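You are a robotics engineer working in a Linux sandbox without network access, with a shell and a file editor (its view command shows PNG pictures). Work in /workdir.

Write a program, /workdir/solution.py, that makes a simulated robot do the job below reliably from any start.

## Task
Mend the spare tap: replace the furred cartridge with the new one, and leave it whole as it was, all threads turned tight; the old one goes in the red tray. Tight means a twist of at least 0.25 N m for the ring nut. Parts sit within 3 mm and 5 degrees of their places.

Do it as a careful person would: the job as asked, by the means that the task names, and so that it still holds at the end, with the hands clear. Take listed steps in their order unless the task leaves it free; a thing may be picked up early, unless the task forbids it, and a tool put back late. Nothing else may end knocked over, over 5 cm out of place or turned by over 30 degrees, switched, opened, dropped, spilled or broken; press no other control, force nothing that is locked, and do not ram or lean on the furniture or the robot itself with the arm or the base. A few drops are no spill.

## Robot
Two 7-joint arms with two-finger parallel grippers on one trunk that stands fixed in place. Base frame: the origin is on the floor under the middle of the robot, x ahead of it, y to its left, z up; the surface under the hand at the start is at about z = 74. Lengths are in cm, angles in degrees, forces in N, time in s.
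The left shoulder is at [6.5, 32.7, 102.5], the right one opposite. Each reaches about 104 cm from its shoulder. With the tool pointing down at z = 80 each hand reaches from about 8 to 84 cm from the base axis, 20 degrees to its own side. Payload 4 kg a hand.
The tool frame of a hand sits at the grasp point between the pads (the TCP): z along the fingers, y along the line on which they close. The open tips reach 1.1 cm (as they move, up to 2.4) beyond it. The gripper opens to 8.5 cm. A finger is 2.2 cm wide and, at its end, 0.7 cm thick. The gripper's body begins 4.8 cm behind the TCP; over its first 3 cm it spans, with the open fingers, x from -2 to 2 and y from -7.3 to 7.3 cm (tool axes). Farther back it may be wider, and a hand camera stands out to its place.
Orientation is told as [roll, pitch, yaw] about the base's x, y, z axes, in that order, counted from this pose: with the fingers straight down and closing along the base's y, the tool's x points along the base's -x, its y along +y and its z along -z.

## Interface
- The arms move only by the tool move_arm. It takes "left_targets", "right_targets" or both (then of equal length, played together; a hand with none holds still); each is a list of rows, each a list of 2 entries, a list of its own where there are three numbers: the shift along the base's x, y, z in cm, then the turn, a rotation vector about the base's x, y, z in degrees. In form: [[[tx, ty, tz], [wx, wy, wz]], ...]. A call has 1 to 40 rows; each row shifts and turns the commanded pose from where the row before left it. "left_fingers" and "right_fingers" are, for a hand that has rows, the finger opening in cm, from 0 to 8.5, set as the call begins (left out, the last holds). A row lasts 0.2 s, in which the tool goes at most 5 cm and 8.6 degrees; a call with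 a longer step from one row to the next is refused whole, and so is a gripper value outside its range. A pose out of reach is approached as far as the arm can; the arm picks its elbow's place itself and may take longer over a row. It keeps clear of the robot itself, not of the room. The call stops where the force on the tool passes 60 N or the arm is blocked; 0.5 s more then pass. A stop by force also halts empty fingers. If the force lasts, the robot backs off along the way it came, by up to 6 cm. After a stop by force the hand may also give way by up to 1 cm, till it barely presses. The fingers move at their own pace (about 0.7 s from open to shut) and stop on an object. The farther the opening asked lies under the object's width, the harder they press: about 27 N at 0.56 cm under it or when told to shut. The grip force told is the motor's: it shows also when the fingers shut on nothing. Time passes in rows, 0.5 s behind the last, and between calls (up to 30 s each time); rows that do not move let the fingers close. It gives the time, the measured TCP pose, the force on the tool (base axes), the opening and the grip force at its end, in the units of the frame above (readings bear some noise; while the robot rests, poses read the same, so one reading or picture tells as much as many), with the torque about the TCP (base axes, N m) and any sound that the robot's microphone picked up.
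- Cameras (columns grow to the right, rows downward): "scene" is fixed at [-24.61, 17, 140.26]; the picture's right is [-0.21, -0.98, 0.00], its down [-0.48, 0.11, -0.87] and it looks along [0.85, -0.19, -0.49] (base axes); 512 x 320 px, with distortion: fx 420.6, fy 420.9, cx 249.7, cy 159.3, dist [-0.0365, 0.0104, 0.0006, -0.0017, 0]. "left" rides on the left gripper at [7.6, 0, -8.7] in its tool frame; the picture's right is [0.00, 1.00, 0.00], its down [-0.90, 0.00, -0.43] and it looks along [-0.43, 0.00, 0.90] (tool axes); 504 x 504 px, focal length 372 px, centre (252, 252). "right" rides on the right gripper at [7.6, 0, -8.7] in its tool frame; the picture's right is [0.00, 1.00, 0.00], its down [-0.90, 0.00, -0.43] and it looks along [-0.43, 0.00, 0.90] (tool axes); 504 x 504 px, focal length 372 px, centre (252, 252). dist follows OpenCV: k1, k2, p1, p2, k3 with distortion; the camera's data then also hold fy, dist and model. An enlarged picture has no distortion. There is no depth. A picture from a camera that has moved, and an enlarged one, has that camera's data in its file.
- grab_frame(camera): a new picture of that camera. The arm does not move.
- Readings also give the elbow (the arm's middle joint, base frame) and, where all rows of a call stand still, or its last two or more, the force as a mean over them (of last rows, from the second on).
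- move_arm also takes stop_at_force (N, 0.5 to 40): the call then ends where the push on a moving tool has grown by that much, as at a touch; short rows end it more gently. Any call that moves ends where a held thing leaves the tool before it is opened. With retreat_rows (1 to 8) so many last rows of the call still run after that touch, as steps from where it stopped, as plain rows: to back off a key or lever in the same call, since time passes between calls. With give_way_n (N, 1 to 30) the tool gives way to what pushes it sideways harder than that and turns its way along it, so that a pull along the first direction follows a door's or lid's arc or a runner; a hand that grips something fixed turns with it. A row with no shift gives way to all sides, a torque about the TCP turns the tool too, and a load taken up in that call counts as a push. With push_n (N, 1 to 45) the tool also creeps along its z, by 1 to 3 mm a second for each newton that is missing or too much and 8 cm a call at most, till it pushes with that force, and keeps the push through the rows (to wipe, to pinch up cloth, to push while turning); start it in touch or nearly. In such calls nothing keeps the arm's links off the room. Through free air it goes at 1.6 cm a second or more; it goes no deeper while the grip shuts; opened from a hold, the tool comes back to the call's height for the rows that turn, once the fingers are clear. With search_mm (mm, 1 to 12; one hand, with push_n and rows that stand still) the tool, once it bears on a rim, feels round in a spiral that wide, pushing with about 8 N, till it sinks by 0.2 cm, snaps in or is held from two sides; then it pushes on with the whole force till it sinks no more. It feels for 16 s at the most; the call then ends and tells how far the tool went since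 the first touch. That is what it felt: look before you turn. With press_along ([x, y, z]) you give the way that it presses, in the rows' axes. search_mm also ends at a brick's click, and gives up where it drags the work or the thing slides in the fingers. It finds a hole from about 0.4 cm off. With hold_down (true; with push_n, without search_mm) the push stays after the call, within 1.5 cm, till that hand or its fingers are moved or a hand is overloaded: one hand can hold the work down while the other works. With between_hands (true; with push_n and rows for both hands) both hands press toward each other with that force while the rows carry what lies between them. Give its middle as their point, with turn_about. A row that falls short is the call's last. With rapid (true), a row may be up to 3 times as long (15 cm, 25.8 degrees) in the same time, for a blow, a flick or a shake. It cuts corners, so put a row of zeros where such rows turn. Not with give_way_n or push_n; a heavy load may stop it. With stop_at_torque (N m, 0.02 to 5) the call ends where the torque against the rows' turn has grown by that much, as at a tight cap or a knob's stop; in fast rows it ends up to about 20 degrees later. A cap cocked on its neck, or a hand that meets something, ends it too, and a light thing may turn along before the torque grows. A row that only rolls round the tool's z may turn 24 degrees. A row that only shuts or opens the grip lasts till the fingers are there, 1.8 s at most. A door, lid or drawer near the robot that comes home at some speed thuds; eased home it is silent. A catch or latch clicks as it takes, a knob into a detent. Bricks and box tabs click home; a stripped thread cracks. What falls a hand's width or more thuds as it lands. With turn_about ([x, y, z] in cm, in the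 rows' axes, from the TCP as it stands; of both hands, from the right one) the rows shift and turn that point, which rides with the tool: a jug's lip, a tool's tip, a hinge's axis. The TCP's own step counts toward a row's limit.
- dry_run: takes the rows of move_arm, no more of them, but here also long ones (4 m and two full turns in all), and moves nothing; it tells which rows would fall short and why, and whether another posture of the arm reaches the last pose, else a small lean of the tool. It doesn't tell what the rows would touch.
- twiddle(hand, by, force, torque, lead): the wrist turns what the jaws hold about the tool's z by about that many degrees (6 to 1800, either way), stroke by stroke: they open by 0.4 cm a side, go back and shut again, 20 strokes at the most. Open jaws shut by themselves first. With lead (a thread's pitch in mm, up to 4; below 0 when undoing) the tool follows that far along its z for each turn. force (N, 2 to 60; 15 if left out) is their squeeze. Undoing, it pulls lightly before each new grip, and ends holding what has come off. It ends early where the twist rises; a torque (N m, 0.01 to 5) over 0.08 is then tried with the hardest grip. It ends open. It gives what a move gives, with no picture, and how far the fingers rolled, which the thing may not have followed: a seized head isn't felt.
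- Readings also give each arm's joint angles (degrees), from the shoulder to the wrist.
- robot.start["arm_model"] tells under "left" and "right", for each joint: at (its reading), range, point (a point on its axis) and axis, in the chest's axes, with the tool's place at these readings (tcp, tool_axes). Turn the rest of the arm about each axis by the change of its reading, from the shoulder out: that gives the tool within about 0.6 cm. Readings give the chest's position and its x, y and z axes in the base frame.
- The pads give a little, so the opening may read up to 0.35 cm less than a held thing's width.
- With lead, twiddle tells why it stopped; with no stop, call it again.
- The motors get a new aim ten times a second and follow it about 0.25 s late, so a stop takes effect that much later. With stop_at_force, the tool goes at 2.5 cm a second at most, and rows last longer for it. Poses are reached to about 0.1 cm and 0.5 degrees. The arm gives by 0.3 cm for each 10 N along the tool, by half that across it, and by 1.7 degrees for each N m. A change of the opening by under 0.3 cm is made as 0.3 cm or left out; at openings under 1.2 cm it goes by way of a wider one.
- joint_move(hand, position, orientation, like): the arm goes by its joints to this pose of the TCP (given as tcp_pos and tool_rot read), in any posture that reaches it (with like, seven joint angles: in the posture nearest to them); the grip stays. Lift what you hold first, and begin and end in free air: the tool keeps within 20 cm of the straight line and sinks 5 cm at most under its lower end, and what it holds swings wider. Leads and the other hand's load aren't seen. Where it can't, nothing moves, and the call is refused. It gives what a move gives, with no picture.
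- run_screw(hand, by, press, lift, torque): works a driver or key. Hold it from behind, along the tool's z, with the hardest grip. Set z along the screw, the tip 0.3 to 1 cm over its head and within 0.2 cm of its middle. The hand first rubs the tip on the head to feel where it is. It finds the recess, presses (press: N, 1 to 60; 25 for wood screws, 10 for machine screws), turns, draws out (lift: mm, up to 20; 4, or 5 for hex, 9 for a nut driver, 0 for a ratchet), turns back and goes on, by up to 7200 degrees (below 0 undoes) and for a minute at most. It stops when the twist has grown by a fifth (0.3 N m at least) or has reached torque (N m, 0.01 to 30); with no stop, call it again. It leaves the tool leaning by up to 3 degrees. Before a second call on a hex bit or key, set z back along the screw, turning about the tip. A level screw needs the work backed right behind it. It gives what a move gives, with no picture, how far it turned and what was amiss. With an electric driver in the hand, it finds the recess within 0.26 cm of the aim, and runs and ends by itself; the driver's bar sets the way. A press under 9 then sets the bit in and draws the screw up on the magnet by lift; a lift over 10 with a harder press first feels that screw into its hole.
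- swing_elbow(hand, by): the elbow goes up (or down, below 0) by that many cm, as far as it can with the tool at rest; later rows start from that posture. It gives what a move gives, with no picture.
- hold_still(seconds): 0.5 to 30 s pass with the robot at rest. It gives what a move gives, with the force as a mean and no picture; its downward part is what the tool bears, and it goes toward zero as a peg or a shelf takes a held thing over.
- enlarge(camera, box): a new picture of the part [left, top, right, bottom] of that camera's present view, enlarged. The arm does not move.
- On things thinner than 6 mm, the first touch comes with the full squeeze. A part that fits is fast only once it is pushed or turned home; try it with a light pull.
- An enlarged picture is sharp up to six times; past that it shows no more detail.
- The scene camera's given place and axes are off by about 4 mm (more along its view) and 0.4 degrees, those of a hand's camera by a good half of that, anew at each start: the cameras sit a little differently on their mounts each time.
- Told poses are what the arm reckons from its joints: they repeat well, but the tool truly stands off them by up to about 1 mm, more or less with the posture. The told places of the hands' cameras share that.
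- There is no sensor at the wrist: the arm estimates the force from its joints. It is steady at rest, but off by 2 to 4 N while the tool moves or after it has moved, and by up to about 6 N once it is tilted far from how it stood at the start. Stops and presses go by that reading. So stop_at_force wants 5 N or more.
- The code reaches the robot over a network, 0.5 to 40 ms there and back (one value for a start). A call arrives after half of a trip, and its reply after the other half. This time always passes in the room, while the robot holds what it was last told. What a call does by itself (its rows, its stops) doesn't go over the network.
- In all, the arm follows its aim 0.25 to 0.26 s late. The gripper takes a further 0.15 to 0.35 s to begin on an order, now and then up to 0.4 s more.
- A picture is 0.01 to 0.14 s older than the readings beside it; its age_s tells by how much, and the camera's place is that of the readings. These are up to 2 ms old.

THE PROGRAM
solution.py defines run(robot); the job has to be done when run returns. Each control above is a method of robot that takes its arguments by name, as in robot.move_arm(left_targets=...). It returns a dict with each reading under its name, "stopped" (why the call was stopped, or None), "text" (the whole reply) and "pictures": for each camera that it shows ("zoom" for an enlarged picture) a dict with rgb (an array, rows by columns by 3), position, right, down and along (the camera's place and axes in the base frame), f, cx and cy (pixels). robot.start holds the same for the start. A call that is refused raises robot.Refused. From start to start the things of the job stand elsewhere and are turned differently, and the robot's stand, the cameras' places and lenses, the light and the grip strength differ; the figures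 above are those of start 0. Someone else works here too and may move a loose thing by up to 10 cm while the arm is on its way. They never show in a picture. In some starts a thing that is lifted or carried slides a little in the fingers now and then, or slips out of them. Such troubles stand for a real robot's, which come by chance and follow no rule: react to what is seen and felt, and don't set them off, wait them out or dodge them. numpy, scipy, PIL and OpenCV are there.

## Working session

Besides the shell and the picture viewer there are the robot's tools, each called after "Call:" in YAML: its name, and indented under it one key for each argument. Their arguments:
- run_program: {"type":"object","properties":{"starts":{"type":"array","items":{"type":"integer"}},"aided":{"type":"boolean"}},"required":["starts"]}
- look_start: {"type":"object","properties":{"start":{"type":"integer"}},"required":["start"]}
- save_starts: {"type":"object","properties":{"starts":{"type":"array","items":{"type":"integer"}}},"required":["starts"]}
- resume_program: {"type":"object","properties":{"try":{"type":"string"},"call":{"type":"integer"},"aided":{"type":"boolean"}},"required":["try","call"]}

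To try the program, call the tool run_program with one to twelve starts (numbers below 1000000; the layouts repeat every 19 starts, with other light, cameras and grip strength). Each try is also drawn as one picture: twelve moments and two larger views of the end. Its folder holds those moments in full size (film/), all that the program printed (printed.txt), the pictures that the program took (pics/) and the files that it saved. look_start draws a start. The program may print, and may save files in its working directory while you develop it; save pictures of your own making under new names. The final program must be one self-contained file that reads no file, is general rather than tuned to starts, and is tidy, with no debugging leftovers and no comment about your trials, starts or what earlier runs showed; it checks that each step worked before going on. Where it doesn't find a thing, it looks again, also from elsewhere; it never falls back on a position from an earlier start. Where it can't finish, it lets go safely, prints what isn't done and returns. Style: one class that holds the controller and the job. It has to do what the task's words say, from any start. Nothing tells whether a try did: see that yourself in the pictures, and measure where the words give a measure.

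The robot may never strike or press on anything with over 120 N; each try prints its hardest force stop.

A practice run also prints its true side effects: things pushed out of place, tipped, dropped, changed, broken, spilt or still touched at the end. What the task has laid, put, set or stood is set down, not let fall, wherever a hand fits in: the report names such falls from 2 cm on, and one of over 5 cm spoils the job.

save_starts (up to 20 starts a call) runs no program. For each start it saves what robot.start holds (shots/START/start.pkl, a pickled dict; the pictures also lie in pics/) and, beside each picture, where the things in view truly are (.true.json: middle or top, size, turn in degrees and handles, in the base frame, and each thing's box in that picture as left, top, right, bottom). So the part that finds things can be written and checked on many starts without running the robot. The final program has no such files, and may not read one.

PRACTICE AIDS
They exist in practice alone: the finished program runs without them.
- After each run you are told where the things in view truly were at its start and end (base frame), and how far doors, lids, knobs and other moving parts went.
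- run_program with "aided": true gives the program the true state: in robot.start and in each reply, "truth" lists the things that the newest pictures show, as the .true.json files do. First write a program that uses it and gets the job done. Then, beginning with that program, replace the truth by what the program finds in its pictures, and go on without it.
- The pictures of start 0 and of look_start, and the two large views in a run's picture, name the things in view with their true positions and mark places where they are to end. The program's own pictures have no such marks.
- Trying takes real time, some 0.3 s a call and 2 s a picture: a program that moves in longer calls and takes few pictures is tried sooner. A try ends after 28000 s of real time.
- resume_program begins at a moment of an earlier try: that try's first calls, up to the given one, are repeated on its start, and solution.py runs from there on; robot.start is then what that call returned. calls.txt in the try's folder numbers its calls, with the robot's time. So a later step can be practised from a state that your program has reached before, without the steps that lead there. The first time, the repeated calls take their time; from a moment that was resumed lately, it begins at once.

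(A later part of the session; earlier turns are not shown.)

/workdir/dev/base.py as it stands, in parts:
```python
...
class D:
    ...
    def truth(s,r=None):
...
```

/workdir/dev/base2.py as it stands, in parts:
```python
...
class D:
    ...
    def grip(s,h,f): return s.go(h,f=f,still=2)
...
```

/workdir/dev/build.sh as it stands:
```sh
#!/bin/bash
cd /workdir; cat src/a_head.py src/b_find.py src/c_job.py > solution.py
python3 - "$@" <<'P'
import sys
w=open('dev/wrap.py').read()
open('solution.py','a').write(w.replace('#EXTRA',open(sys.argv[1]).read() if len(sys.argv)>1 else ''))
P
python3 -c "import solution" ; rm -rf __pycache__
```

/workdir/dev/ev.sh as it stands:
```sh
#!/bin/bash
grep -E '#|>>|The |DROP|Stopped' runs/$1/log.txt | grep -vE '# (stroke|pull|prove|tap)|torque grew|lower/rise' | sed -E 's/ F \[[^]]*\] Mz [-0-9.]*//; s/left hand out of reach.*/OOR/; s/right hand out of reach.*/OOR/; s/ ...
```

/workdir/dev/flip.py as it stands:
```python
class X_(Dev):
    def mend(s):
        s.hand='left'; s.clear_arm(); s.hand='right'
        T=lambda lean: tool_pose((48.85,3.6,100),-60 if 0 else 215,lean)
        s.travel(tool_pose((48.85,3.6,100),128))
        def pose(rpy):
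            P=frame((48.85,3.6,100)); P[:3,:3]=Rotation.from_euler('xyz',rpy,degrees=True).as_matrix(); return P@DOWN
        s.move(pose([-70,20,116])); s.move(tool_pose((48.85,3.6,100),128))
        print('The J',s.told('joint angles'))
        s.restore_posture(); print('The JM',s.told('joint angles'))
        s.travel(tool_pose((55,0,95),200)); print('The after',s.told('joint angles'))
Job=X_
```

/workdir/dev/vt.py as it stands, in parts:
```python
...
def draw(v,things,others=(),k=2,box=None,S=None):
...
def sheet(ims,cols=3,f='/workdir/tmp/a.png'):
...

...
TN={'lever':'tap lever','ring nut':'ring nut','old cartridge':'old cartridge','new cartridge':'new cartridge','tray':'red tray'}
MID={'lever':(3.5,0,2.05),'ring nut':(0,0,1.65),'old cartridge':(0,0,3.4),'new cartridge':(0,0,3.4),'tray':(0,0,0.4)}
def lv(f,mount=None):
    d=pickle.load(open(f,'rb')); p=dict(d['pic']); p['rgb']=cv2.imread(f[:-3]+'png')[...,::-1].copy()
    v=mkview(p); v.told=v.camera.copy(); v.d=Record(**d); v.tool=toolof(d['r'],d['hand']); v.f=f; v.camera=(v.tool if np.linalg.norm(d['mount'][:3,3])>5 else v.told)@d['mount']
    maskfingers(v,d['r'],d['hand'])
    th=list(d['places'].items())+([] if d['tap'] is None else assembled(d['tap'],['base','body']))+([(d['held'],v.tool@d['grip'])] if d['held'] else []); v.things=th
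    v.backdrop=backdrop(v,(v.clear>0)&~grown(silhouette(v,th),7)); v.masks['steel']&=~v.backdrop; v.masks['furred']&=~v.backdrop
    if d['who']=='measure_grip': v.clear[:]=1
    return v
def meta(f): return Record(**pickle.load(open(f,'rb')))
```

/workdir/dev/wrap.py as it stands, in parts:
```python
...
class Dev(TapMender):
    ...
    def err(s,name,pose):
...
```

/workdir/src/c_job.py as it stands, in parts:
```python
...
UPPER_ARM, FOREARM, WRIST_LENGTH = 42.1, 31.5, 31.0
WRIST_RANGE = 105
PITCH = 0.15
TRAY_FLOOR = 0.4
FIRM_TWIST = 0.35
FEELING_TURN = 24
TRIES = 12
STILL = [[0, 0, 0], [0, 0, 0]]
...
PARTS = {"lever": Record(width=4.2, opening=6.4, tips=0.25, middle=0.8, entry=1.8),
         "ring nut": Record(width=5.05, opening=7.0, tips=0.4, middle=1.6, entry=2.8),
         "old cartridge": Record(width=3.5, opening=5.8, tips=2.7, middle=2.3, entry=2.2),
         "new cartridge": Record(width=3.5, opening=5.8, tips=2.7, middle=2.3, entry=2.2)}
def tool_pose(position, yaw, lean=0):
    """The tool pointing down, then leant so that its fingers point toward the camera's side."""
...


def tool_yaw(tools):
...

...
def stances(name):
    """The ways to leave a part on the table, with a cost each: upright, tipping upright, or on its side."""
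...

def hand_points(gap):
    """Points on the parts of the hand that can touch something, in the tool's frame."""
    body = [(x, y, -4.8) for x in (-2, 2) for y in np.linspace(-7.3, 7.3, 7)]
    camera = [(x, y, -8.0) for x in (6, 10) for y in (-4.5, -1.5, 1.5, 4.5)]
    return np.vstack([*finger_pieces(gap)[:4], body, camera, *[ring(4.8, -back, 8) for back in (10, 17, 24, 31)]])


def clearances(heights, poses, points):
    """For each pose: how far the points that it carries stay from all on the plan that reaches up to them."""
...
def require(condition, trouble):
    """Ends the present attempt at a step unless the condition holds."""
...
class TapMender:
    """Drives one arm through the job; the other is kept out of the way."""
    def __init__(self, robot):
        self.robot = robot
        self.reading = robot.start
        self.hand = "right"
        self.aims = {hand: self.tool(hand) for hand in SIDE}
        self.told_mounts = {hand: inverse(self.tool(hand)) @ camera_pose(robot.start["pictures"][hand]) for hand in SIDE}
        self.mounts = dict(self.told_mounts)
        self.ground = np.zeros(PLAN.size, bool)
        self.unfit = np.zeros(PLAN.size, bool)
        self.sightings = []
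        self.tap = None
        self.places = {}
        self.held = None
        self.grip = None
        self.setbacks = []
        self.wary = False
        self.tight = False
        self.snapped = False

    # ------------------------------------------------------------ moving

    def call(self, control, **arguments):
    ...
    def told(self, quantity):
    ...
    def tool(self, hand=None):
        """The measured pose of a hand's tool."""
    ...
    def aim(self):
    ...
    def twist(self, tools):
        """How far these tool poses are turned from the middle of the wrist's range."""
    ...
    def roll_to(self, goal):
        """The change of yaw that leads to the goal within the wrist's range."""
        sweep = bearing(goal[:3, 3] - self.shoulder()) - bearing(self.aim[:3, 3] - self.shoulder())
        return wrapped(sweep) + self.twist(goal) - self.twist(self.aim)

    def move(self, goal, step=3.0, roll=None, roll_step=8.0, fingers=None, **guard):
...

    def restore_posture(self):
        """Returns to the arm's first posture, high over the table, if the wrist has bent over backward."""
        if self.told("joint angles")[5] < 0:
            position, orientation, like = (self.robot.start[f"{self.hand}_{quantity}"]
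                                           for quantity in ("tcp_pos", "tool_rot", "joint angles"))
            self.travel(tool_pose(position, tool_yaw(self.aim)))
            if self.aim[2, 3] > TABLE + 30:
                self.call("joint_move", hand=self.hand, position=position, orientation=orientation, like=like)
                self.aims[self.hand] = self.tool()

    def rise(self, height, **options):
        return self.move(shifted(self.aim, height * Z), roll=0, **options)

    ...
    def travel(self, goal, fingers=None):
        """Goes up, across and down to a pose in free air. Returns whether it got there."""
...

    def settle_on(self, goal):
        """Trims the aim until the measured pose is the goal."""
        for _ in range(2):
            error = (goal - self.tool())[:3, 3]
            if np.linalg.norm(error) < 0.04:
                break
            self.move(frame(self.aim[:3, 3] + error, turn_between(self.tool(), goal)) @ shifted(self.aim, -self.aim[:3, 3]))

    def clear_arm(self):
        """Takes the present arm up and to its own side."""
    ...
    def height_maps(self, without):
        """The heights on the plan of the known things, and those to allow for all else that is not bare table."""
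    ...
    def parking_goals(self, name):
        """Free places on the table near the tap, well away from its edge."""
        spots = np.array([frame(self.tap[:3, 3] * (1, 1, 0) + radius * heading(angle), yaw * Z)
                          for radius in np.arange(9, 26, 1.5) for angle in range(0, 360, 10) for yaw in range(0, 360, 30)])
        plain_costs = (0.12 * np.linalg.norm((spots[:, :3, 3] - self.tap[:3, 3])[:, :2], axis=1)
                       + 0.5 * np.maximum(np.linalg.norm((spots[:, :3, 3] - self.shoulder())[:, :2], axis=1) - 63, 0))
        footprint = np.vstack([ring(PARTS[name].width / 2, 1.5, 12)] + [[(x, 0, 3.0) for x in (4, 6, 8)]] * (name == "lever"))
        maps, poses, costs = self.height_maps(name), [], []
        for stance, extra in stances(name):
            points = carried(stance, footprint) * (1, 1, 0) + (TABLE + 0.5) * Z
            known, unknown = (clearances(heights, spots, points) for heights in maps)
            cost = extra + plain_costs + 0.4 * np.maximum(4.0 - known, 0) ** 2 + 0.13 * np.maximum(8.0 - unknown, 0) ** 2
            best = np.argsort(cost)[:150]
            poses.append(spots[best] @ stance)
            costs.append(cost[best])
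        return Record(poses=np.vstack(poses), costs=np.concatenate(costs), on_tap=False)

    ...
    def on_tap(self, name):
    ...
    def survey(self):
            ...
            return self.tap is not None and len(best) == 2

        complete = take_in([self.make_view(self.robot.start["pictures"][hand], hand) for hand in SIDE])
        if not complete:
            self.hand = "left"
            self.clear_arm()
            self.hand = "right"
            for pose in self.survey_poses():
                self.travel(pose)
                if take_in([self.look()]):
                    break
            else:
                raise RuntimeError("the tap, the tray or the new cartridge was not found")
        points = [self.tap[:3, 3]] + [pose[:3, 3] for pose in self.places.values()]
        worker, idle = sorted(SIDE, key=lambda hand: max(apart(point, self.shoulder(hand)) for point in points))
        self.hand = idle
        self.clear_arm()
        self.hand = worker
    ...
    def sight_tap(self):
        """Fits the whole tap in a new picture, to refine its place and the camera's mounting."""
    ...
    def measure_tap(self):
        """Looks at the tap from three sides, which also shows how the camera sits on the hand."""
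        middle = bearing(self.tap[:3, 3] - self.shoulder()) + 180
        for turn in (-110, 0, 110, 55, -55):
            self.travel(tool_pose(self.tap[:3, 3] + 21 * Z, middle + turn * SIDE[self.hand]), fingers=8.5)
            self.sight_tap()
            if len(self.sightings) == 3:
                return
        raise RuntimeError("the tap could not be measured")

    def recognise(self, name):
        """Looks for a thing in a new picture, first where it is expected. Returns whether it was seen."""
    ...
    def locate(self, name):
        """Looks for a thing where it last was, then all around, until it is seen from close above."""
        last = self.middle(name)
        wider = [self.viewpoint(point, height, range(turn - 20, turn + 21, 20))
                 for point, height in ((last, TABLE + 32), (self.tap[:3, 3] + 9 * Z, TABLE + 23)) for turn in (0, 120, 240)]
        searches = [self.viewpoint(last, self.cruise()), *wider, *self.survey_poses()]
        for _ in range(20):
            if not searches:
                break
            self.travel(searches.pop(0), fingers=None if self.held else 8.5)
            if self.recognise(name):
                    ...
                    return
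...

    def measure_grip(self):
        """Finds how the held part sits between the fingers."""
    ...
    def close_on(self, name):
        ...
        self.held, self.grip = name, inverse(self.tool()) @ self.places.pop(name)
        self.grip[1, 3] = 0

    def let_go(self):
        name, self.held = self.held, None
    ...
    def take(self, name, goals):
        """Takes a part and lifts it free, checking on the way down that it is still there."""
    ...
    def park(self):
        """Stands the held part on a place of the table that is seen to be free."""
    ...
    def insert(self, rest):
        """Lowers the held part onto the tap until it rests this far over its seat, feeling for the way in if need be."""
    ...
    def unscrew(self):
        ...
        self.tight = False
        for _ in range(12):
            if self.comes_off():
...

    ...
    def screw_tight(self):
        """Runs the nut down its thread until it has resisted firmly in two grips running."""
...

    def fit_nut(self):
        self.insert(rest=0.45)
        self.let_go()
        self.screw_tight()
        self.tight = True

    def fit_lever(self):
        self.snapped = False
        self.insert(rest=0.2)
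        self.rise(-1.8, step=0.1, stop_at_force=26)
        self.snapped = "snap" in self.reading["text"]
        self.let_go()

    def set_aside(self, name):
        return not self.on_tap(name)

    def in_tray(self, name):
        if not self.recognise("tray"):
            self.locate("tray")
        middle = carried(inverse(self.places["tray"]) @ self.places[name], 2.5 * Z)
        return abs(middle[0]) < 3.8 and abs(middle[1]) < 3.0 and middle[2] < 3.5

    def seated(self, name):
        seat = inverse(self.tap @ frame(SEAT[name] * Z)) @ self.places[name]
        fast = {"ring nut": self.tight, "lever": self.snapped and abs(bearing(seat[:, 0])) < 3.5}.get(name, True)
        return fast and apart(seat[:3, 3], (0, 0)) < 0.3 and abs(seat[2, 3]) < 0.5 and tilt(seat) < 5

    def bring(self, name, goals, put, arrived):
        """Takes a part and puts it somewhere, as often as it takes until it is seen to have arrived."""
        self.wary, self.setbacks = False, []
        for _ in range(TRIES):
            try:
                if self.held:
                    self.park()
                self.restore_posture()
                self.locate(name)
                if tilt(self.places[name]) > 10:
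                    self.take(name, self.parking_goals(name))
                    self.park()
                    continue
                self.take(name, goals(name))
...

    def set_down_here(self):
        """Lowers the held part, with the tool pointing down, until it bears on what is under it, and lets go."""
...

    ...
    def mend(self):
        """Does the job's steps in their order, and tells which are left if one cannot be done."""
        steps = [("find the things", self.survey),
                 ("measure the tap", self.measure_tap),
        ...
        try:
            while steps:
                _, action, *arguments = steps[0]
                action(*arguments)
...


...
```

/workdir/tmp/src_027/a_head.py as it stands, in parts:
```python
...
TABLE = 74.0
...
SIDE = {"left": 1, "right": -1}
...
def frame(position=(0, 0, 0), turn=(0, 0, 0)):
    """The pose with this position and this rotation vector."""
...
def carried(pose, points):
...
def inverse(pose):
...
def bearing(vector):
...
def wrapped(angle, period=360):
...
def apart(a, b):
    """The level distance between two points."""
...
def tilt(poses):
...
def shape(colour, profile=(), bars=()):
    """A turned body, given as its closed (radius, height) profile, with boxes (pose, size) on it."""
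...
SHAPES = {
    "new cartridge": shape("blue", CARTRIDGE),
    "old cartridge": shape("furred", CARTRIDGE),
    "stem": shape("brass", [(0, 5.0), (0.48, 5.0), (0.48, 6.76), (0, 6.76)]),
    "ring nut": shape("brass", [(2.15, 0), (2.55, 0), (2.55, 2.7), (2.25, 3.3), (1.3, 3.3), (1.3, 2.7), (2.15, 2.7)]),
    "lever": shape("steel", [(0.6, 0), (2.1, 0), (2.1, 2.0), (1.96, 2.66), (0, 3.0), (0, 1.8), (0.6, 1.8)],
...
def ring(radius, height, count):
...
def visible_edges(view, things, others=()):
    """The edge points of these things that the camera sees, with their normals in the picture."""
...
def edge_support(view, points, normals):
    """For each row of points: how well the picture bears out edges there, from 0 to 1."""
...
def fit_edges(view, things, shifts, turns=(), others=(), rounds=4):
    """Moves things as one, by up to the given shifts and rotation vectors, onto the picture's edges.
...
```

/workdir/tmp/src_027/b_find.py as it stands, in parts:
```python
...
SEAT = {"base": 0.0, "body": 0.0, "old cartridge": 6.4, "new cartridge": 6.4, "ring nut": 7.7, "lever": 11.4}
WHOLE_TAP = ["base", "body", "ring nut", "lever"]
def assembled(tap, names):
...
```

```bash
cd /workdir && sed -E 's/ Mz [-0-9.]*//; s/right hand out of reach.*/OOR/; s/ +/ /g' runs/030_start51/log.txt | cut -c1-260 | grep -B4 -A1 -E '# setdown 0.69|# insert ring nut 0.49'; for s in 38 42 46 39 48 50 52 54; do echo $s $(grep -E '# (insert|setdown|search)' runs/030_start$s/log.txt | sed 's/# //'); done; grep -h '# grip ring nut' runs/030_start*/log.txt | cut -c1-120
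```

```text
170 311.3 hold_over/settle_on r [43.93, 4.88, 79.58] [-0.2, 0.3, -40.5] F [-0.9, -2.8, -1.9] g 5.09 J [39, 56, 66] E [37, -21, 128] 
171 312.0 hold_over/settle_on r [43.94, 4.87, 79.6] [-0.1, 0.3, -40.5] F [-0.9, -2.9, -1.9] g 5.09 J [39, 56, 66] E [37, -21, 128] 
172 313.5 lower/rise r [44.04, 4.87, 77.3] [-0.1, 0.3, -40.5] F [-2.0, -1.0, 3.4] g 5.09 J [40, 54, 65] E [38, -20, 126] 
173 314.6 lower/rise r [44.02, 4.88, 77.31] [-0.1, 0.3, -40.9] F [-2.3, -1.5, 2.0] g 5.09 J [40, 54, 64] E [38, -20, 127] >> stopped in row 3 (right hand): the force on the tool changed by as much as was asked; the commanded pose now lies on the row's line, as
 # setdown 0.69
The ring nut: it found no proper footing; trying again.
--
279 475.7 hold_over/settle_on r [43.66, -6.99, 90.05] [-0.3, -0.3, 135.2] F [-0.6, -0.4, -4.0] g 5.02 J [-1, 54, -79] E [23, -22, 139] 
280 476.5 hold_over/settle_on r [43.74, -6.95, 90.01] [0.4, -0.2, 135.2] F [-1.3, 1.4, -1.8] g 5.02 J [0, 55, -79] E [23, -22, 139] 
281 478.2 lower/rise r [43.72, -6.94, 87.05] [0.4, -0.2, 135.2] F [-2.7, -2.1, -2.3] g 5.02 J [0, 50, -79] E [24, -21, 138] 
282 484.2 lower/rise r [43.82, -7.05, 84.97] [0.4, -0.2, 135.2] F [-0.3, -2.5, -1.1] g 5.02 J [0, 47, -79] E [26, -20, 138] >> stopped in row 28 (right hand): the force on the tool changed by as much as was asked; the commanded pose now lies on the row's line,
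 # insert ring nut 0.49
283 485.2 travel/rise r [43.68, -6.94, 90.04] [0.5, -0.2, 135.2] F [-1.8, 1.6, -1.3] g 5.02 J [-1, 55, -79] E [23, -22, 139] 
38 setdown 0.06 setdown 0.21 setdown 0.14 insert new cartridge 0.06 insert ring nut 0.26 insert lever 1.34 insert lever -0.02
42 setdown 0.12 setdown 0.28 setdown 0.2 insert new cartridge 0.1 insert ring nut 0.66 insert ring nut 0.28 insert lever 0.06
46 setdown -0.04 setdown 0.2 setdown 0.02 insert new cartridge 0.06 insert ring nut 0.19 insert lever 1.27 insert lever 1.31 search lever -0.17
39 setdown -0.01 setdown 0.17 setdown 0.14 insert new cartridge 0.11 insert ring nut 0.21 insert lever -0.05
48 setdown -0.01 setdown 0.14 setdown 0.12 insert new cartridge 0.06 insert ring nut 0.23 insert lever -0.11
50 setdown 0.04 setdown 0.21 setdown 0.08 insert new cartridge 0.03 insert ring nut 0.21 insert lever -0.09
52 setdown -0.02 setdown 0.21 setdown 0.06 insert new cartridge 0.06 insert ring nut 0.22 insert lever -0.06
54 setdown 0.0 setdown 0.24 setdown 0.17 insert new cartridge 0.09 insert ring nut 0.3 insert lever -0.11
  # grip ring nut v12 at [53.2 10.4 77.4] tilt 0 err [0.04 0.08 0.24] [0.73] in tool [-0.01 -0.    2.71]
  # grip ring nut v27 at [47.6  3.7 87.9] tilt 0 err [0.07 0.02 0.23] [0.71] in tool [0.15 0.   2.43]
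  # grip ring nut v12 at [46.1  0.1 77. ] tilt 0 err [-0.03  0.05  0.2 ] [0.74] in tool [ 0.01 -0.03  2.72]
  # grip ring nut v27 at [58.1 -0.1 87.8] tilt 0 err [ 0.03 -0.06  0.17] [0.73] in tool [ 0.15 -0.02  2.42]
  # grip ring nut v12 at [55.2 -4.4 77.6] tilt 0 err [ 0.13 -0.08  0.26] ttilt 1 [0.72] in tool [0.09 0.04 2.5 ]
  # grip ring nut v27 at [41.1  1.1 88. ] tilt 1 err [ 0.22 -0.04  0.35] [0.73] in tool [0.31 0.04 2.38]
  # grip ring nut v28 at [40.7  0.8 87.6] tilt 0 err [ 0.01 -0.07  0.17] ttilt 4 [0.59] in tool [0.09 0.06 2.5 ]
  # grip ring nut v12 at [ 49.1 -14.1  77.4] tilt 0 err [ 0.01 -0.08  0.18] [0.68] in tool [0.07 0.06 2.57]
  # grip ring nut v27 at [44.   0.  87.9] tilt 0 err [ 0.03 -0.09  0.22] [0.71] in tool [0.08 0.05 2.5 ]
  # grip ring nut v12 at [58.6  0.7 77.3] tilt 0 err [-0.03 -0.01  0.19] [0.7] in tool [-0.02 -0.04  2.73]
  # grip ring nut v27 at [45.9 -3.8 87.9] tilt 0 err [-0.13  0.06  0.22] [0.75] in tool [ 0.11 -0.04  2.45]
  # grip ring nut v12 at [ 52.6 -10.2  77.5] tilt 0 err [0.02 0.07 0.21] ttilt 1 [0.71] in tool [ 0.04 -0.05  2.62]
  # grip ring nut v27 at [47.6  3.6 87.9] tilt 0 err [-0.    0.04  0.22] [0.7] in tool [ 0.11 -0.06  2.51]
  # grip ring nut v25 at [43.8  5.  77.5] tilt 0 err [-0.14  0.02  0.22] [0.68] in tool [ 0.14 -0.01  2.62]
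  # grip ring nut v27 at [ 41.8 -17.4  76.5] tilt 0 err [ 0.   -0.13  0.3 ] [0.65] in tool [ 0.08 -0.02  3.02]
  # grip ring nut v32 at [ 46.3 -20.5  77.3] tilt 0 err [ 0.01 -0.13  0.29] [0.67] in tool [ 0.2  -0.01  2.39]
  # grip ring nut v48 at [44.  -7.2 88. ] tilt 0 err [ 0.08 -0.2   0.35] [0.74] in tool [ 0.16 -0.02  2.33]
  # grip ring nut v49 at [43.7 -7.  87.7] tilt 0 err [ 0.04 -0.19  0.24] [0.74] in tool [ 0.15 -0.02  2.33]
  # grip ring nut v12 at [ 36.8 -11.5  77.1] tilt 0 err [0.04 0.01 0.22] [0.68] in tool [ 0.03 -0.02  2.78]
  # grip ring nut v27 at [46.  -3.8 87.8] tilt 0 err [ 0.09 -0.03  0.17] [0.72] in tool [ 0.14 -0.01  2.5 ]
  # grip ring nut v12 at [31.8  0.  77.1] tilt 0 err [-0.15  0.01  0.24] [0.68] in tool [ 0.14 -0.09  2.66]
  # grip ring nut v27 at [43.8  0.2 87.9] tilt 0 err [-0.11  0.    0.29] [0.72] in tool [ 0.17 -0.08  2.37]
```

```bash
cd /workdir && for s in 38 42 46 39 48 50 51 52 54; do echo $s $(grep -E '# tap' runs/030_start$s/log.txt | sed -E 's/yaws.*mount/m/; s/ +/ /g'); grep -E '# grip lever' runs/030_start$s/log.txt | tail -n +2 | sed -E 's/ +/ /g' | cut -c1-140; done; cat > tmp/t7.py <<'E'
exec(open('dev/vt.py').read())
ims=[]
for r,n in [('030_start38',27),('030_start42',27),('030_start51',48),('030_start54',12)]:
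    v=lv(f'runs/{r}/v{n:02d}.pkl'); t=v.d.truth['ring nut']
    P=frame(np.array(t['centre'])-1.65*Z)
    ims.append(draw(v,[('ring nut',P)],S=600))
sheet(ims,2)
E
python3 tmp/t7.py
```

```text
38 # tap [47.44 3.62] m [ 0.09 0.04 -0.03] res [[-0.0, -0.02, 0.0], [0.0, -0.01, 0.08], [0.01, -0.02, -0.08]] true [47.4, 3.6, 83.3]
 # grip lever v32 at [47.5 3.6 88.1] tilt 0 err [-0.01 0.05 0.04] eyaw -0.2 [0.73] in tool [ 0.07 -0.01 2.48]
 # grip lever v33 at [47.3 3.6 88.2] tilt 0 err [-0.02 0.02 0.12] eyaw 0.4 [0.73] in tool [ 0.07 -0.01 2.5 ]
42 # tap [40.99 1.01] m [ 0.06 0.01 -0.37] res [[0.07, 0.05, -0.23], [0.08, -0.07, 0.23], [-0.02, -0.01, -0.01]] true [41.0, 1.1, 83.3]
 # grip lever v33 at [41. 1.1 88.2] tilt 0 err [ 0.05 -0.22 0.13] eyaw -0.1 [0.75] in tool [0.01 0.03 2.48]
46 # tap [43.89 0.03] m [-0.04 -0.12 -0.4 ] res [[-0.01, -0.02, 0.04], [0.0, 0.0, 0.04], [-0.0, -0.03, -0.09]] true [43.9, 0.1, 83.3]
 # grip lever v32 at [43.9 0.3 87.9] tilt 0 err [ 0.04 0.11 -0.12] eyaw -0.3 [0.67] in tool [-0.04 0.05 2.74]
 # grip lever v33 at [43.9 -0.1 88.1] tilt 0 err [ 0. 0.13 -0.13] eyaw -0.8 [0.68] in tool [-0.03 0.05 2.73]
39 # tap [58.03 0.05] m [0.15 0.06 0.16] res [[-0.05, -0.04, 0.17], [-0.01, 0.0, -0.04], [-0.02, -0.04, -0.13]] true [58.1, 0.1, 83.3]
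 # grip lever v32 at [58. 0.1 88. ] tilt 0 err [-0.04 -0.04 -0.02] eyaw 0.3 [0.71] in tool [ 0.03 -0.01 2.58]
48 # tap [45.96 -3.89] m [ 0.36 -0.09 -0.3 ] res [[0.0, 0.0, -0.02], [0.0, -0.0, 0.02], [0.01, 0.0, -0.01]] true [46.0, -3.9, 83.3]
 # grip lever v32 at [46. -3.8 88.1] tilt 0 err [-0.11 -0.02 -0.06] eyaw -1.8 [0.71] in tool [-0.06 -0.04 2.66]
50 # tap [47.47 3.61] m [-0.06 -0.05 -0.26] res [[0.01, -0.01, 0.04], [0.02, -0.03, 0.09], [-0.02, -0.03, -0.13]] true [47.4, 3.6, 83.3]
 # grip lever v32 at [47.5 3.6 88.1] tilt 0 err [-0.01 -0.03 0.03] eyaw -0.3 [0.74] in tool [-0.04 -0.06 2.62]
51 # tap [43.84 -7.06] m [-0.27 0.05 -0.73] res [[-0.02, 0.0, 0.02], [-0.06, -0.06, -0.23], [0.02, -0.05, 0.18]] true [43.9, -7.0, 83.3]
 # grip lever v54 at [43.8 -7.1 88.2] tilt 0 err [-0.04 0. 0.06] eyaw 0.6 ttilt 1 [0.73] in tool [-0.1 -0.02 2.69]
52 # tap [45.93 -3.87] m [ 0.22 -0.05 -0.65] res [[0.01, -0.01, 0.03], [0.03, -0.06, 0.17], [-0.04, -0.05, -0.22]] true [46.0, -3.9, 83.3]
 # grip lever v32 at [45.9 -3.9 88.1] tilt 0 err [-0. -0.02 0.04] eyaw -0.8 [0.71] in tool [-0.02 -0.02 2.61]
54 # tap [43.89 0.08] m [-0.13 0.28 -0.08] res [[-0.02, -0.0, 0.03], [-0.02, -0.04, -0.12], [0.01, -0.02, 0.09]] true [43.9, 0.1, 83.3]
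 # grip lever v32 at [43.9 0.1 88.1] tilt 0 err [-0.08 0.07 0.01] eyaw -0.0 [0.71] in tool [-0.15 -0.08 2.62]
```

View /workdir/tmp/a.png

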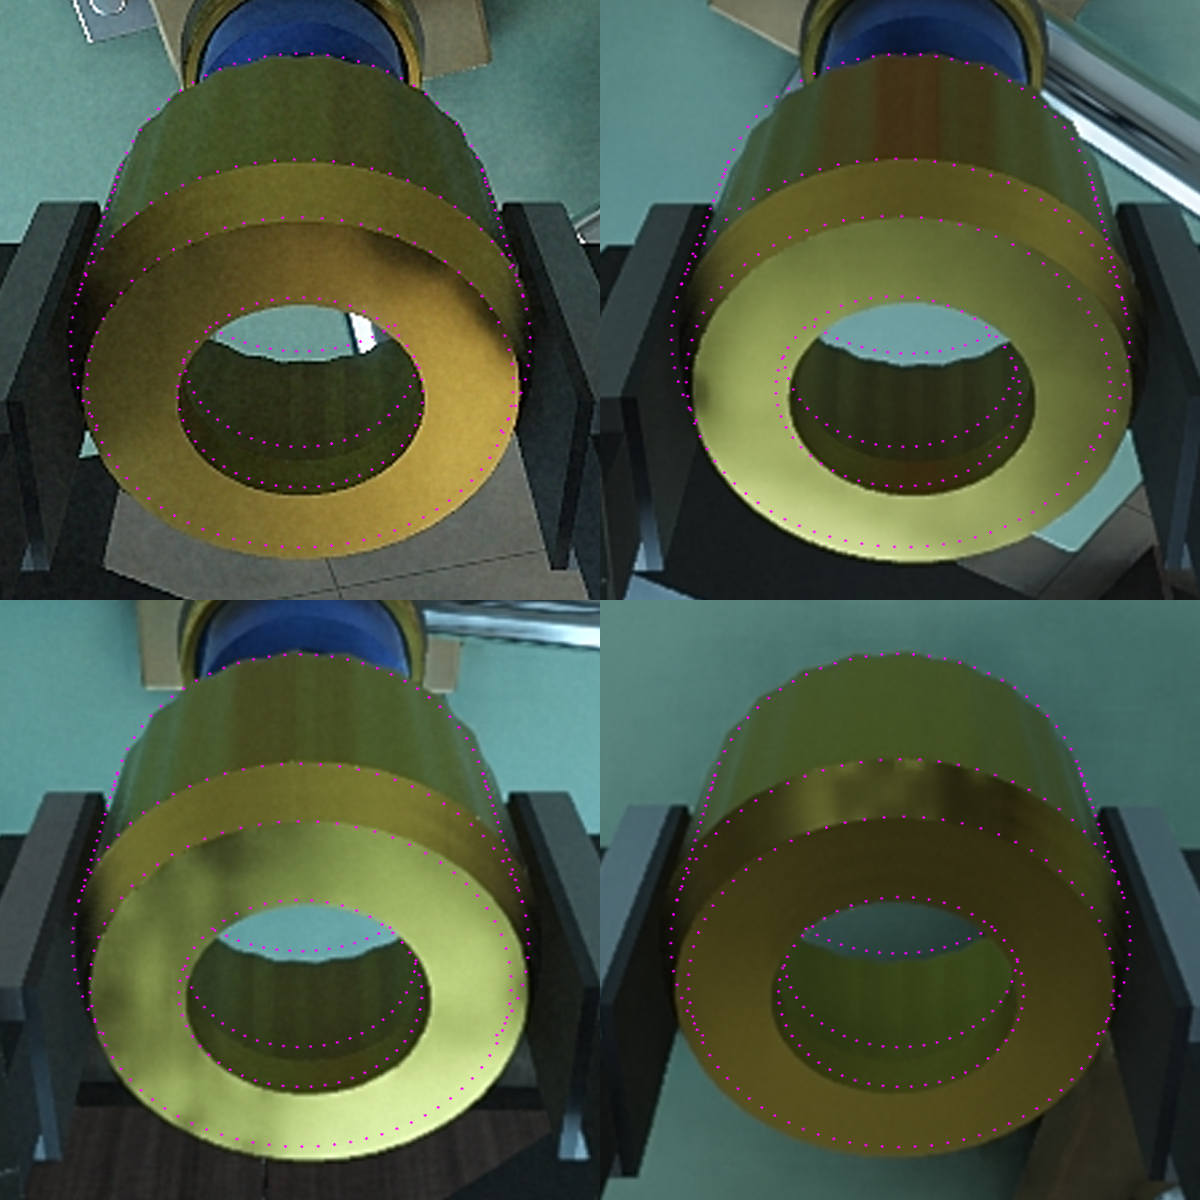

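```bash
cd /workdir && cat > tmp/t8.py <<'E'
exec(open('dev/vt.py').read())
V=[]
for f in sorted(glob.glob('runs/030_start*/v*.pkl')+glob.glob('runs/024_start*/v*.pkl')):
    d=meta(f)
    if d.who=='measure_grip' and d.held=='ring nut' and not d.truth['ring nut'].get('tilt'): V.append(lv(f))
print(len(V))
# per ring: fit (r,z) given the pose's xy free; z of the underside tied to the true middle
def rings(p): return [(p[0],0),(p[1],p[2]),(p[3],p[4]),(p[5],p[4]),(p[5],p[6]),(p[7],0)]
def setp(p): SHAPES['ring nut']=shape('brass',[(p[7],0),(p[0],0),(p[0],p[2]),(p[3],p[4]),(p[5],p[4]),(p[5],p[6]),(p[7],p[6])])
p=np.array([2.55,2.55,2.7,2.25,3.3,1.3,2.7,2.15])
for it in range(4):
    setp(p); poses=[]
    for v in V:
        P=frame(np.array(v.d.truth['ring nut']['centre'])-p[4]/2*Z)
        P,s=fit_edges(v,[('ring nut',P)],[0.3*X,0.3*Y]); poses.append(P)
    def score(p):
        setp(p); return np.mean([edge_support(v,*(lambda a:(a[0][None],a[1]))(visible_edges(v,[('ring nut',P)])))[0] for v,P in zip(V,poses)])
    for k in (3,5,7,0,2,4,6):
        ds=np.arange(-0.1,0.101,0.025); sc=[]
        for d in ds:
            q=p.copy(); q[k]+=d; sc.append(score(q))
        p[k]+=ds[np.argmax(sc)]
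    setp(p)
    E=np.array([carried(fit_edges(v,[('ring nut',P)],[0.3*X,0.3*Y,0.4*Z])[0],p[4]/2*Z)-v.d.truth['ring nut']['centre'] for v,P in zip(V,poses)])
    Et=np.array([v.tool[:3,:3].T@e for v,e in zip(V,E)])
    print(p,round(score(p),3),'err(tool)',Et.mean(0),Et.std(0))
E
python3 tmp/t8.py
```

```text
23
[2.6  2.55 2.68 2.3  3.35 1.32 2.8  2.25] 0.693 err(tool) [-0.09  0.01 -0.02] [0.06 0.07 0.05]
[2.6  2.55 2.68 2.3  3.35 1.32 2.83 2.27] 0.725 err(tool) [-0.09  0.01 -0.01] [0.06 0.07 0.05]
[2.6  2.55 2.68 2.3  3.35 1.32 2.83 2.27] 0.726 err(tool) [-0.09  0.01 -0.01] [0.06 0.07 0.05]
[2.6  2.55 2.68 2.3  3.35 1.32 2.83 2.27] 0.726 err(tool) [-0.09  0.01 -0.01] [0.06 0.07 0.05]
```

```bash
cd /workdir && cat > tmp/t9.py <<'E'
exec(open('dev/vt.py').read()+open('src/c_job.py').read())
import sys
if len(sys.argv)>1: SHAPES['ring nut']=shape("brass", [(2.27, 0), (2.58, 0), (2.58, 2.68), (2.3, 3.35), (1.32, 3.35), (1.32, 2.82), (2.27, 2.82)])
R={}
for run in sorted(glob.glob('runs/030_start*')+glob.glob('runs/024_start*')):
    if '53' in run: continue
    fs=sorted(glob.glob(run+'/v*.pkl')); ms=[meta(f) for f in fs]
    j=TapMender.__new__(TapMender); j.note=lambda *a:0; j.sightings=[]; j.places={}; j.held=None
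    for f,d in zip(fs,ms):
        if d.who not in('sight_tap','measure_grip'): continue
        v=lv(f); j.hand=d.hand; j.reading=d.r
        if not j.sightings: j.tap=d.tap; j.told_mounts={d.hand:d.mount}; j.mounts=dict(j.told_mounts)
        v.camera=v.tool@j.mounts[d.hand]; j.look=lambda:v
        if d.who=='sight_tap':
            j.sight_tap()
            if len(j.sightings)==3:
                R.setdefault('tap',[]).append(j.tap[:3,3]-(*d.truth['ring nut']['centre'][:2],74)); R.setdefault('mount',[]).append((inverse(j.told_mounts[d.hand])@j.mounts[d.hand])[:3,3])
        else:
            j.held,j.grip=d.held,d.grip; j.measure_grip(); P=v.tool@j.grip; j.held=None
            mid=(0,0,1.675) if d.held=='ring nut' else MID[d.held]
            R.setdefault(d.held,[]).append(v.tool[:3,:3].T@(carried(P,mid)-d.truth[TN[d.held]]['centre']))
for k,e in R.items(): print(k,len(e),np.mean(e,0),np.std(e,0))
E
python3 tmp/t9.py; python3 tmp/t9.py new
```

```text
tap 11 [-0.01 -0.03  0.  ] [0.04 0.04 0.  ]
mount 11 [ 0.05  0.01 -0.26] [0.17 0.11 0.26]
lever 24 [ 0.   -0.   -0.03] [0.07 0.07 0.07]
ring nut 26 [ 0.07  0.01 -0.26] [0.06 0.07 0.05]
old cartridge 11 [ 0.06  0.03 -0.13] [0.06 0.08 0.05]
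new cartridge 11 [ 0.01  0.02 -0.06] [0.06 0.07 0.05]
tap 11 [-0.01 -0.03  0.  ] [0.04 0.04 0.  ]
mount 11 [ 0.05  0.   -0.32] [0.17 0.1  0.27]
lever 24 [ 0.04 -0.   -0.09] [0.06 0.07 0.07]
ring nut 26 [-0.04  0.01 -0.09] [0.07 0.07 0.08]
old cartridge 11 [ 0.08  0.02 -0.17] [0.05 0.08 0.07]
new cartridge 11 [ 0.05  0.01 -0.13] [0.05 0.07 0.06]
```

```bash
cd /workdir && sed -i 's/"ring nut": shape("brass", .*/"ring nut": shape("brass", [(2.27, 0), (2.58, 0), (2.58, 2.68), (2.3, 3.35), (1.32, 3.35), (1.32, 2.82), (2.27, 2.82)]),/' src/a_head.py && cat > tmp/t10.py <<'E'
exec(open('dev/vt.py').read())
R={}
for run in sorted(glob.glob('runs/030_start*')+glob.glob('runs/02[2-7]_start*')):
    if '53' in run: continue
    for f in sorted(glob.glob(run+'/v0*.pkl')):
        d=meta(f)
        if d.who!='sight_tap' or 'ring nut' not in d.truth: continue
        v=lv(f); v.camera=v.told
        tap=frame((*d.truth['ring nut']['centre'][:2],74),(d.truth['tap lever']['yaw']-90)*Z); A=assembled(tap,WHOLE_TAP)
        for i,(n,P) in enumerate(A):
            Q,s=fit_edges(v,[(n,P)],[0.6*X,0.6*Y],others=A[:i]+A[i+1:])
            Q,s=fit_edges(v,[(n,Q)],[0.3*X,0.3*Y,1.1*v.camera[:3,2]],others=A[:i]+A[i+1:],rounds=5)
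            R.setdefault(n,[]).append([*(v.camera[:3,:3].T@(Q-P)[:3,3]),s])
for k,e in R.items(): print(k,len(e),np.median(e,0),np.std(e,0))
E
python3 tmp/t10.py
```

```text
base 69 [-0.09  0.03  0.05  0.63] [0.19 0.15 0.27 0.06]
body 69 [-0.05 -0.1   0.2   0.6 ] [0.23 0.25 0.69 0.07]
ring nut 69 [-0.08 -0.07  0.66  0.67] [0.17 0.23 0.53 0.05]
lever 69 [-0.08 -0.04  0.37  0.71] [0.16 0.13 0.3  0.02]
```

```bash
cd /workdir && sed -i 's/(2.58, 0), (2.58, 2.68)/(2.55, 0), (2.55, 2.7)/' src/a_head.py && python3 tmp/t9.py; grep -n '"ring nut": shape' src/a_head.py
```

```text
tap 11 [-0.01 -0.03  0.  ] [0.04 0.04 0.  ]
mount 11 [ 0.05  0.   -0.29] [0.17 0.1  0.26]
lever 24 [ 0.01 -0.01 -0.05] [0.07 0.07 0.07]
ring nut 26 [-0.    0.01 -0.12] [0.08 0.07 0.07]
old cartridge 11 [ 0.06  0.02 -0.14] [0.06 0.08 0.05]
new cartridge 11 [ 0.03  0.02 -0.09] [0.07 0.07 0.07]
86:    "ring nut": shape("brass", [(2.27, 0), (2.55, 0), (2.55, 2.7), (2.3, 3.35), (1.32, 3.35), (1.32, 2.82), (2.27, 2.82)]),
```

```bash
cd /workdir && python3 - <<'E'
p='src/c_job.py'; s=open(p).read()
def rep(a,b,n=1):
    global s
    assert s.count(a)==n,(a,s.count(a))
    s=s.replace(a,b)
def cut(a,b,new):
    global s
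    i=s.index(a); j=s.index(b,i); s=s[:i]+new+s[j:]
rep('''        self.tight = False
        self.snapped = False

    # ------------------------------------------------------------ moving''','''        self.placed = set()

    # ------------------------------------------------------------ moving''')
rep('''        return wrapped(sweep) + self.twist(goal) - self.twist(self.aim)
''','''        wound = -self.told("joint angles")[6]
        return wrapped(sweep) + self.twist(goal) - wound - wrapped(self.twist(self.aim) - wound)
''')
cut('    def restore_posture(self):','    def rise(self','''    def restore_posture(self):
        """Goes by the joints to a plain posture high over the table."""
        home = tool_pose((40, 15 * SIDE[self.hand], TABLE + 38), tool_yaw(self.aim))
        self.travel(home)
        if self.aim[2, 3] > TABLE + 26:
            self.call("joint_move", hand=self.hand, position=home[:3, 3].tolist(),
                      orientation=[0, 0, wrapped(tool_yaw(home) - self.twist(home))], like=PLAIN_POSTURE)
            self.aims[self.hand] = self.tool()

''')
rep('''WRIST_RANGE = 105
''','''WRIST_RANGE = 105
PLAIN_POSTURE = [28, 12, 0, 78, 0, 90, 0]
''')
rep('''    def settle_on(self, goal):''','''    def visit(self, viewpoint):
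        """Travels to a viewpoint, by way of a plain posture if the wrist is at its end or bent over backward."""
        fingers = None if self.held else 8.5
        arrived = self.travel(viewpoint, fingers)
        bend, roll = self.told("joint angles")[5:]
        if bend < 0 or (not arrived and abs(roll) > 172):
            self.restore_posture()
            self.travel(viewpoint, fingers)

    def settle_on(self, goal):''')
rep("                self.travel(pose)\n                if take_in","                self.visit(pose)\n                if take_in")
rep("self.travel(tool_pose(self.tap[:3, 3] + 21 * Z, middle + turn * SIDE[self.hand]), fingers=8.5)","self.visit(tool_pose(self.tap[:3, 3] + 21 * Z, middle + turn * SIDE[self.hand]))")
rep("self.travel(searches.pop(0), fingers=None if self.held else 8.5)","self.visit(searches.pop(0))")
rep('''def hand_points(gap):''','''def footprint(name, pose):
    """Points just over the table that mark the room a part takes in this pose."""
    points = np.vstack([ring(PARTS[name].width / 2, 1.5, 12)] + [[(x, 0, 3.0) for x in (4, 6, 8)]] * (name == "lever"))
    return carried(pose, points) * (1, 1, 0) + (TABLE + 0.5) * Z


def hand_points(gap):''')
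cut("        footprint = np.vstack(","            cost = extra + plain",'''        maps, poses, costs = self.height_maps(name), [], []
        for stance, extra in stances(name):
            known, unknown = (clearances(heights, spots, footprint(name, stance)) for heights in maps)
''')
rep('''        self.grip[1, 3] = 0
''','''        self.grip[1, 3] = 0
        self.placed.discard(name)
''')
rep('''        self.tight = False
        for _ in range(12):''','''        for _ in range(12):''')
cut('    def fit_nut(self):','    def set_down_here','''    def fit_nut(self):
        self.insert(rest=0.45)
        self.let_go()
        self.screw_tight()

    def fit_lever(self):
        self.insert(rest=0.2)
        self.rise(-1.8, step=0.1, stop_at_force=26)
        snapped = "snap" in self.reading["text"]
        self.let_go()
        require(snapped, "it did not snap on")

    def set_aside(self, name):
        known, _ = self.height_maps(name)
        room = clearances(known, np.eye(4)[None], footprint(name, self.places[name]))[0]
        return not self.on_tap(name) and (name in self.placed or room > 2)

    def in_tray(self, name):
        if name not in self.placed:
            return False
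        if not self.recognise("tray"):
            self.locate("tray")
        middle = carried(inverse(self.places["tray"]) @ self.places[name], 2.5 * Z)
        return abs(middle[0]) < 3.8 and abs(middle[1]) < 3.0 and middle[2] < 3.5

    def seated(self, name):
        seat = inverse(self.tap @ frame(SEAT[name] * Z)) @ self.places[name]
        aligned = tilt(seat) < 5 and (name != "lever" or abs(bearing(seat[:, 0])) < 3.5)
        return name in self.placed and aligned and apart(seat[:3, 3], (0, 0)) < 0.3 and abs(seat[2, 3]) < 0.5

    def bring(self, name, goals, put, arrived):
        """Takes a part and puts it somewhere, as often as it takes until it is seen to have arrived."""
        self.wary, self.setbacks = False, []
        for attempt in range(TRIES):
            try:
                if self.held:
                    self.park()
                self.locate(name)
                if arrived(name):
                    return
                self.wary = attempt > 0
                if tilt(self.places[name]) > 10:
                    self.take(name, self.parking_goals(name))
                    self.park()
                else:
                    self.take(name, goals(name))
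                    put()
                    self.placed.add(name)
            except (InterruptedError, self.robot.Refused) as trouble:
                print(f"The {name}: {trouble}; trying again.")
                self.wary = True
        raise RuntimeError(f"the {name} could not be brought to its place")

''')
cut('        steps = [("find the things"','        try:\n            while steps','''        into_tray = (self.bring, "old cartridge", self.tray_goals, self.lay_in_tray, self.in_tray)
        steps = [("find the things", self.survey),
                 ("measure the tap", self.measure_tap),
                 ("take the lever off", self.bring, "lever", self.parking_goals, self.park, self.set_aside),
                 ("take the ring nut off", self.bring, "ring nut", self.parking_goals, self.park, self.set_aside),
                 ("put the old cartridge in the tray", *into_tray),
                 ("put the new cartridge in", self.bring, "new cartridge", self.tap_goals, self.fit_cartridge, self.seated),
                 ("screw the ring nut tight", self.bring, "ring nut", self.tap_goals, self.fit_nut, self.seated),
                 ("push the lever on", self.bring, "lever", self.tap_goals, self.fit_lever, self.seated),
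                 ("see that the old cartridge is still in the tray", *into_tray)]
''')
rep("TRIES = 12","TRIES = 14")
open(p,'w').write(s)
s=open('dev/flip.py').read()
s=s[:s.index("        s.restore_posture()")]+"""        s.visit(tool_pose((55,0,95),200)); print('The after',s.told('joint angles'))
        s.clear_arm(); s.hand='left'; s.restore_posture(); print('The left',s.told('joint angles'))
Job=X_
"""
open('dev/flip.py','w').write(s)
E
grep -n -B3 -A12 "prove" runs/030_start48/log.txt | sed -E 's/ F \[[^]]*\]//; s/ +/ /g' | cut -c1-130 | sed -n '/prove 0.04/,$p' | grep -E 'prove|stroke' | head -50; bash dev/build.sh dev/flip.py
```

```text
315: # prove 0.04 -0.03 -0.14 0.04
317-240 443.1 regrip_nut/stroke r [45.92, -3.79, 85.16] [0.2, 0.1, -38.7] Mz -0.2 g 7.04 J [52, 68, 64] E [40, -33, 127] 
318- # stroke 210.08 210.08 nut 83.3 175.0
323-245 451.0 screw_tight/stroke r [45.99, -3.91, 84.74] [-0.1, 0.2, -84.3] Mz -0.31 g 4.99 J [0, 50, 60] E [27, -19, 136] >> stop
324- # stroke -186.43 -45.82 nut 83.3 130.0
325-246 452.7 resistance/stroke r [45.98, -3.88, 84.73] [0.0, 0.3, -91.0] Mz 0.4 g 5.08 J [-1, 50, 54] E [27, -18, 136] 
326- # stroke -8.0 -8.0 nut 83.3 129.0
327-247 454.5 resistance/stroke r [45.98, -3.87, 84.73] [-0.1, 0.3, -99.3] Mz -0.04 g 5.08 J [-3, 50, 47] E [26, -18, 136] 
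329-248 456.2 resistance/stroke r [45.98, -3.91, 84.73] [-0.1, 0.2, -107.3] Mz 0.34 g 4.99 J [-5, 50, 41] E [26, -17, 136] 
330- # stroke -8.0 -8.0 nut 83.3 129.0
332: # prove 0.42 0.42 -0.02 0.36
334-251 459.9 regrip_nut/stroke r [45.99, -3.8, 84.85] [0.2, 0.1, -38.1] Mz -0.11 g 7.08 J [40, 59, 74] E [36, -29, 131] 
335- # stroke 69.43 69.43 nut 83.3 129.0
340-256 467.3 resistance/stroke r [45.95, -3.86, 84.82] [-0.1, -0.3, -45.3] Mz 0.21 g 5.08 J [4, 50, 95] E [28, -19, 136] 
341- # stroke -8.0 -8.0 nut 83.3 129.0
342-257 469.0 resistance/stroke r [45.93, -3.82, 84.83] [-0.1, -0.3, -53.9] Mz 0.03 g 5.08 J [2, 50, 88] E [27, -19, 136] 
343- # stroke -8.0 -8.0 nut 83.3 129.0
344-258 470.8 resistance/stroke r [45.97, -3.89, 84.85] [0.1, -0.3, -61.9] Mz 0.02 g 4.99 J [1, 50, 82] E [27, -19, 136] 
345- # stroke -8.0 -8.0 nut 83.3 128.0
347: # prove 0.29 0.29 0.11 0.1
349-261 474.0 regrip_nut/stroke r [45.96, -3.99, 84.79] [0.2, -0.3, -38.6] Mz -0.12 g 7.08 J [6, 50, 100] E [28, -20, 136] 
350- # stroke 23.53 23.53 nut 83.3 128.0
354-265 478.2 screw_tight/stroke r [45.97, -3.88, 84.84] [-0.2, 0.2, -42.3] Mz 0.11 g 4.99 J [5, 50, 97] E [28, -20, 136] >> stopp
355- # stroke -186.05 -3.49 nut 83.3 128.0
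356-266 479.9 resistance/stroke r [46.02, -3.93, 84.83] [-0.1, 0.3, -49.0] Mz 0.32 g 5.08 J [4, 50, 92] E [28, -20, 136] 
357- # stroke -8.0 -8.0 nut 83.3 128.0
358-267 481.7 resistance/stroke r [46.01, -3.94, 84.85] [0.0, 0.3, -57.3] Mz -0.06 g 5.08 J [2, 50, 85] E [28, -19, 136] 
359- # stroke -8.0 -8.0 nut 83.3 127.0
360-268 483.4 resistance/stroke r [45.97, -3.87, 84.86] [-0.1, 0.2, -64.8] Mz 0.27 g 4.99 J [1, 50, 79] E [27, -19, 136] 
361- # stroke -8.0 -8.0 nut 83.3 127.0
363: # prove 0.52 0.52 0.14 0.47
365-271 486.6 regrip_nut/stroke r [45.96, -3.87, 84.79] [0.1, -0.2, -38.5] Mz -0.19 g 7.08 J [7, 50, 99] E [28, -21, 136] 
366- # stroke 27.43 27.43 nut 83.3 127.0
368-273 489.9 resistance/stroke r [45.98, -3.87, 84.8] [0.0, -0.1, -45.4] Mz 0.53 g 5.04 J [5, 50, 94] E [28, -20, 136] 
369- # stroke -8.0 -8.0 nut 83.3 127.0
370-274 491.7 resistance/stroke r [45.98, -3.87, 84.8] [-0.1, 0.0, -53.9] Mz 0.44 g 5.08 J [3, 50, 88] E [28, -19, 136] 
371- # stroke -8.0 -8.0 nut 83.3 127.0
372-275 493.4 resistance/stroke r [45.96, -3.83, 84.82] [-0.1, -0.1, -62.4] Mz 0.05 g 5.04 J [2, 50, 80] E [27, -19, 136] 
373- # stroke -8.0 -8.0 nut 83.3 127.0
375: # prove 0.64 0.64 0.55 0.16
```

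Call:
run_program:
  starts: [6]
  aided: true

```text
start 6: the program ran to its end; ended at 49 s after 29 calls; force stops 0; side effects: none; picture: runs/031_start6/film.png
truly, at the start (base frame, cm): new cartridge middle [59.5, 3.6, 77.4], turned -47.0 degrees; ring nut middle [51.0, -7.0, 83.3], turned -45.0 degrees; tap lever middle [48.5, -9.5, 87.4], turned -45.0 degrees; red tray top [63.1, -10.0, 74.4], turned 169.0 degrees; blue caramel jar middle [65.8, -26.8, 76.2], turned -45.0 degrees; red tray middle [63.1, -10.0, 75.1], turned 169.0 degrees; red jam jar middle [72.9, -19.7, 76.2], turned -45.0 degrees
truly, at the end (base frame, cm): new cartridge middle [59.5, 3.6, 77.4], turned -47.0 degrees; ring nut middle [51.0, -7.0, 83.3], turned -45.0 degrees; tap lever middle [48.5, -9.5, 87.4], turned -45.0 degrees; red tray top [63.1, -10.0, 74.4], turned 169.0 degrees
 The J [3.9, 69.7, -121.4, 88.0, 85.2, 117.4, 175.6] The after [33.7, 42.8, -0.3, 61.0, 0.3, 76.2, -14.0] The left [26.9, 9.8, -0.8, 82.0, 0.0, 88.4, 0.1] left looks 0 cpu 0 grip 0.2 Ez 117.5 Ey -35.9 32.6  inserts 0 twists
```

```bash
cd /workdir && bash dev/build.sh
```

```text
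(no output)
```

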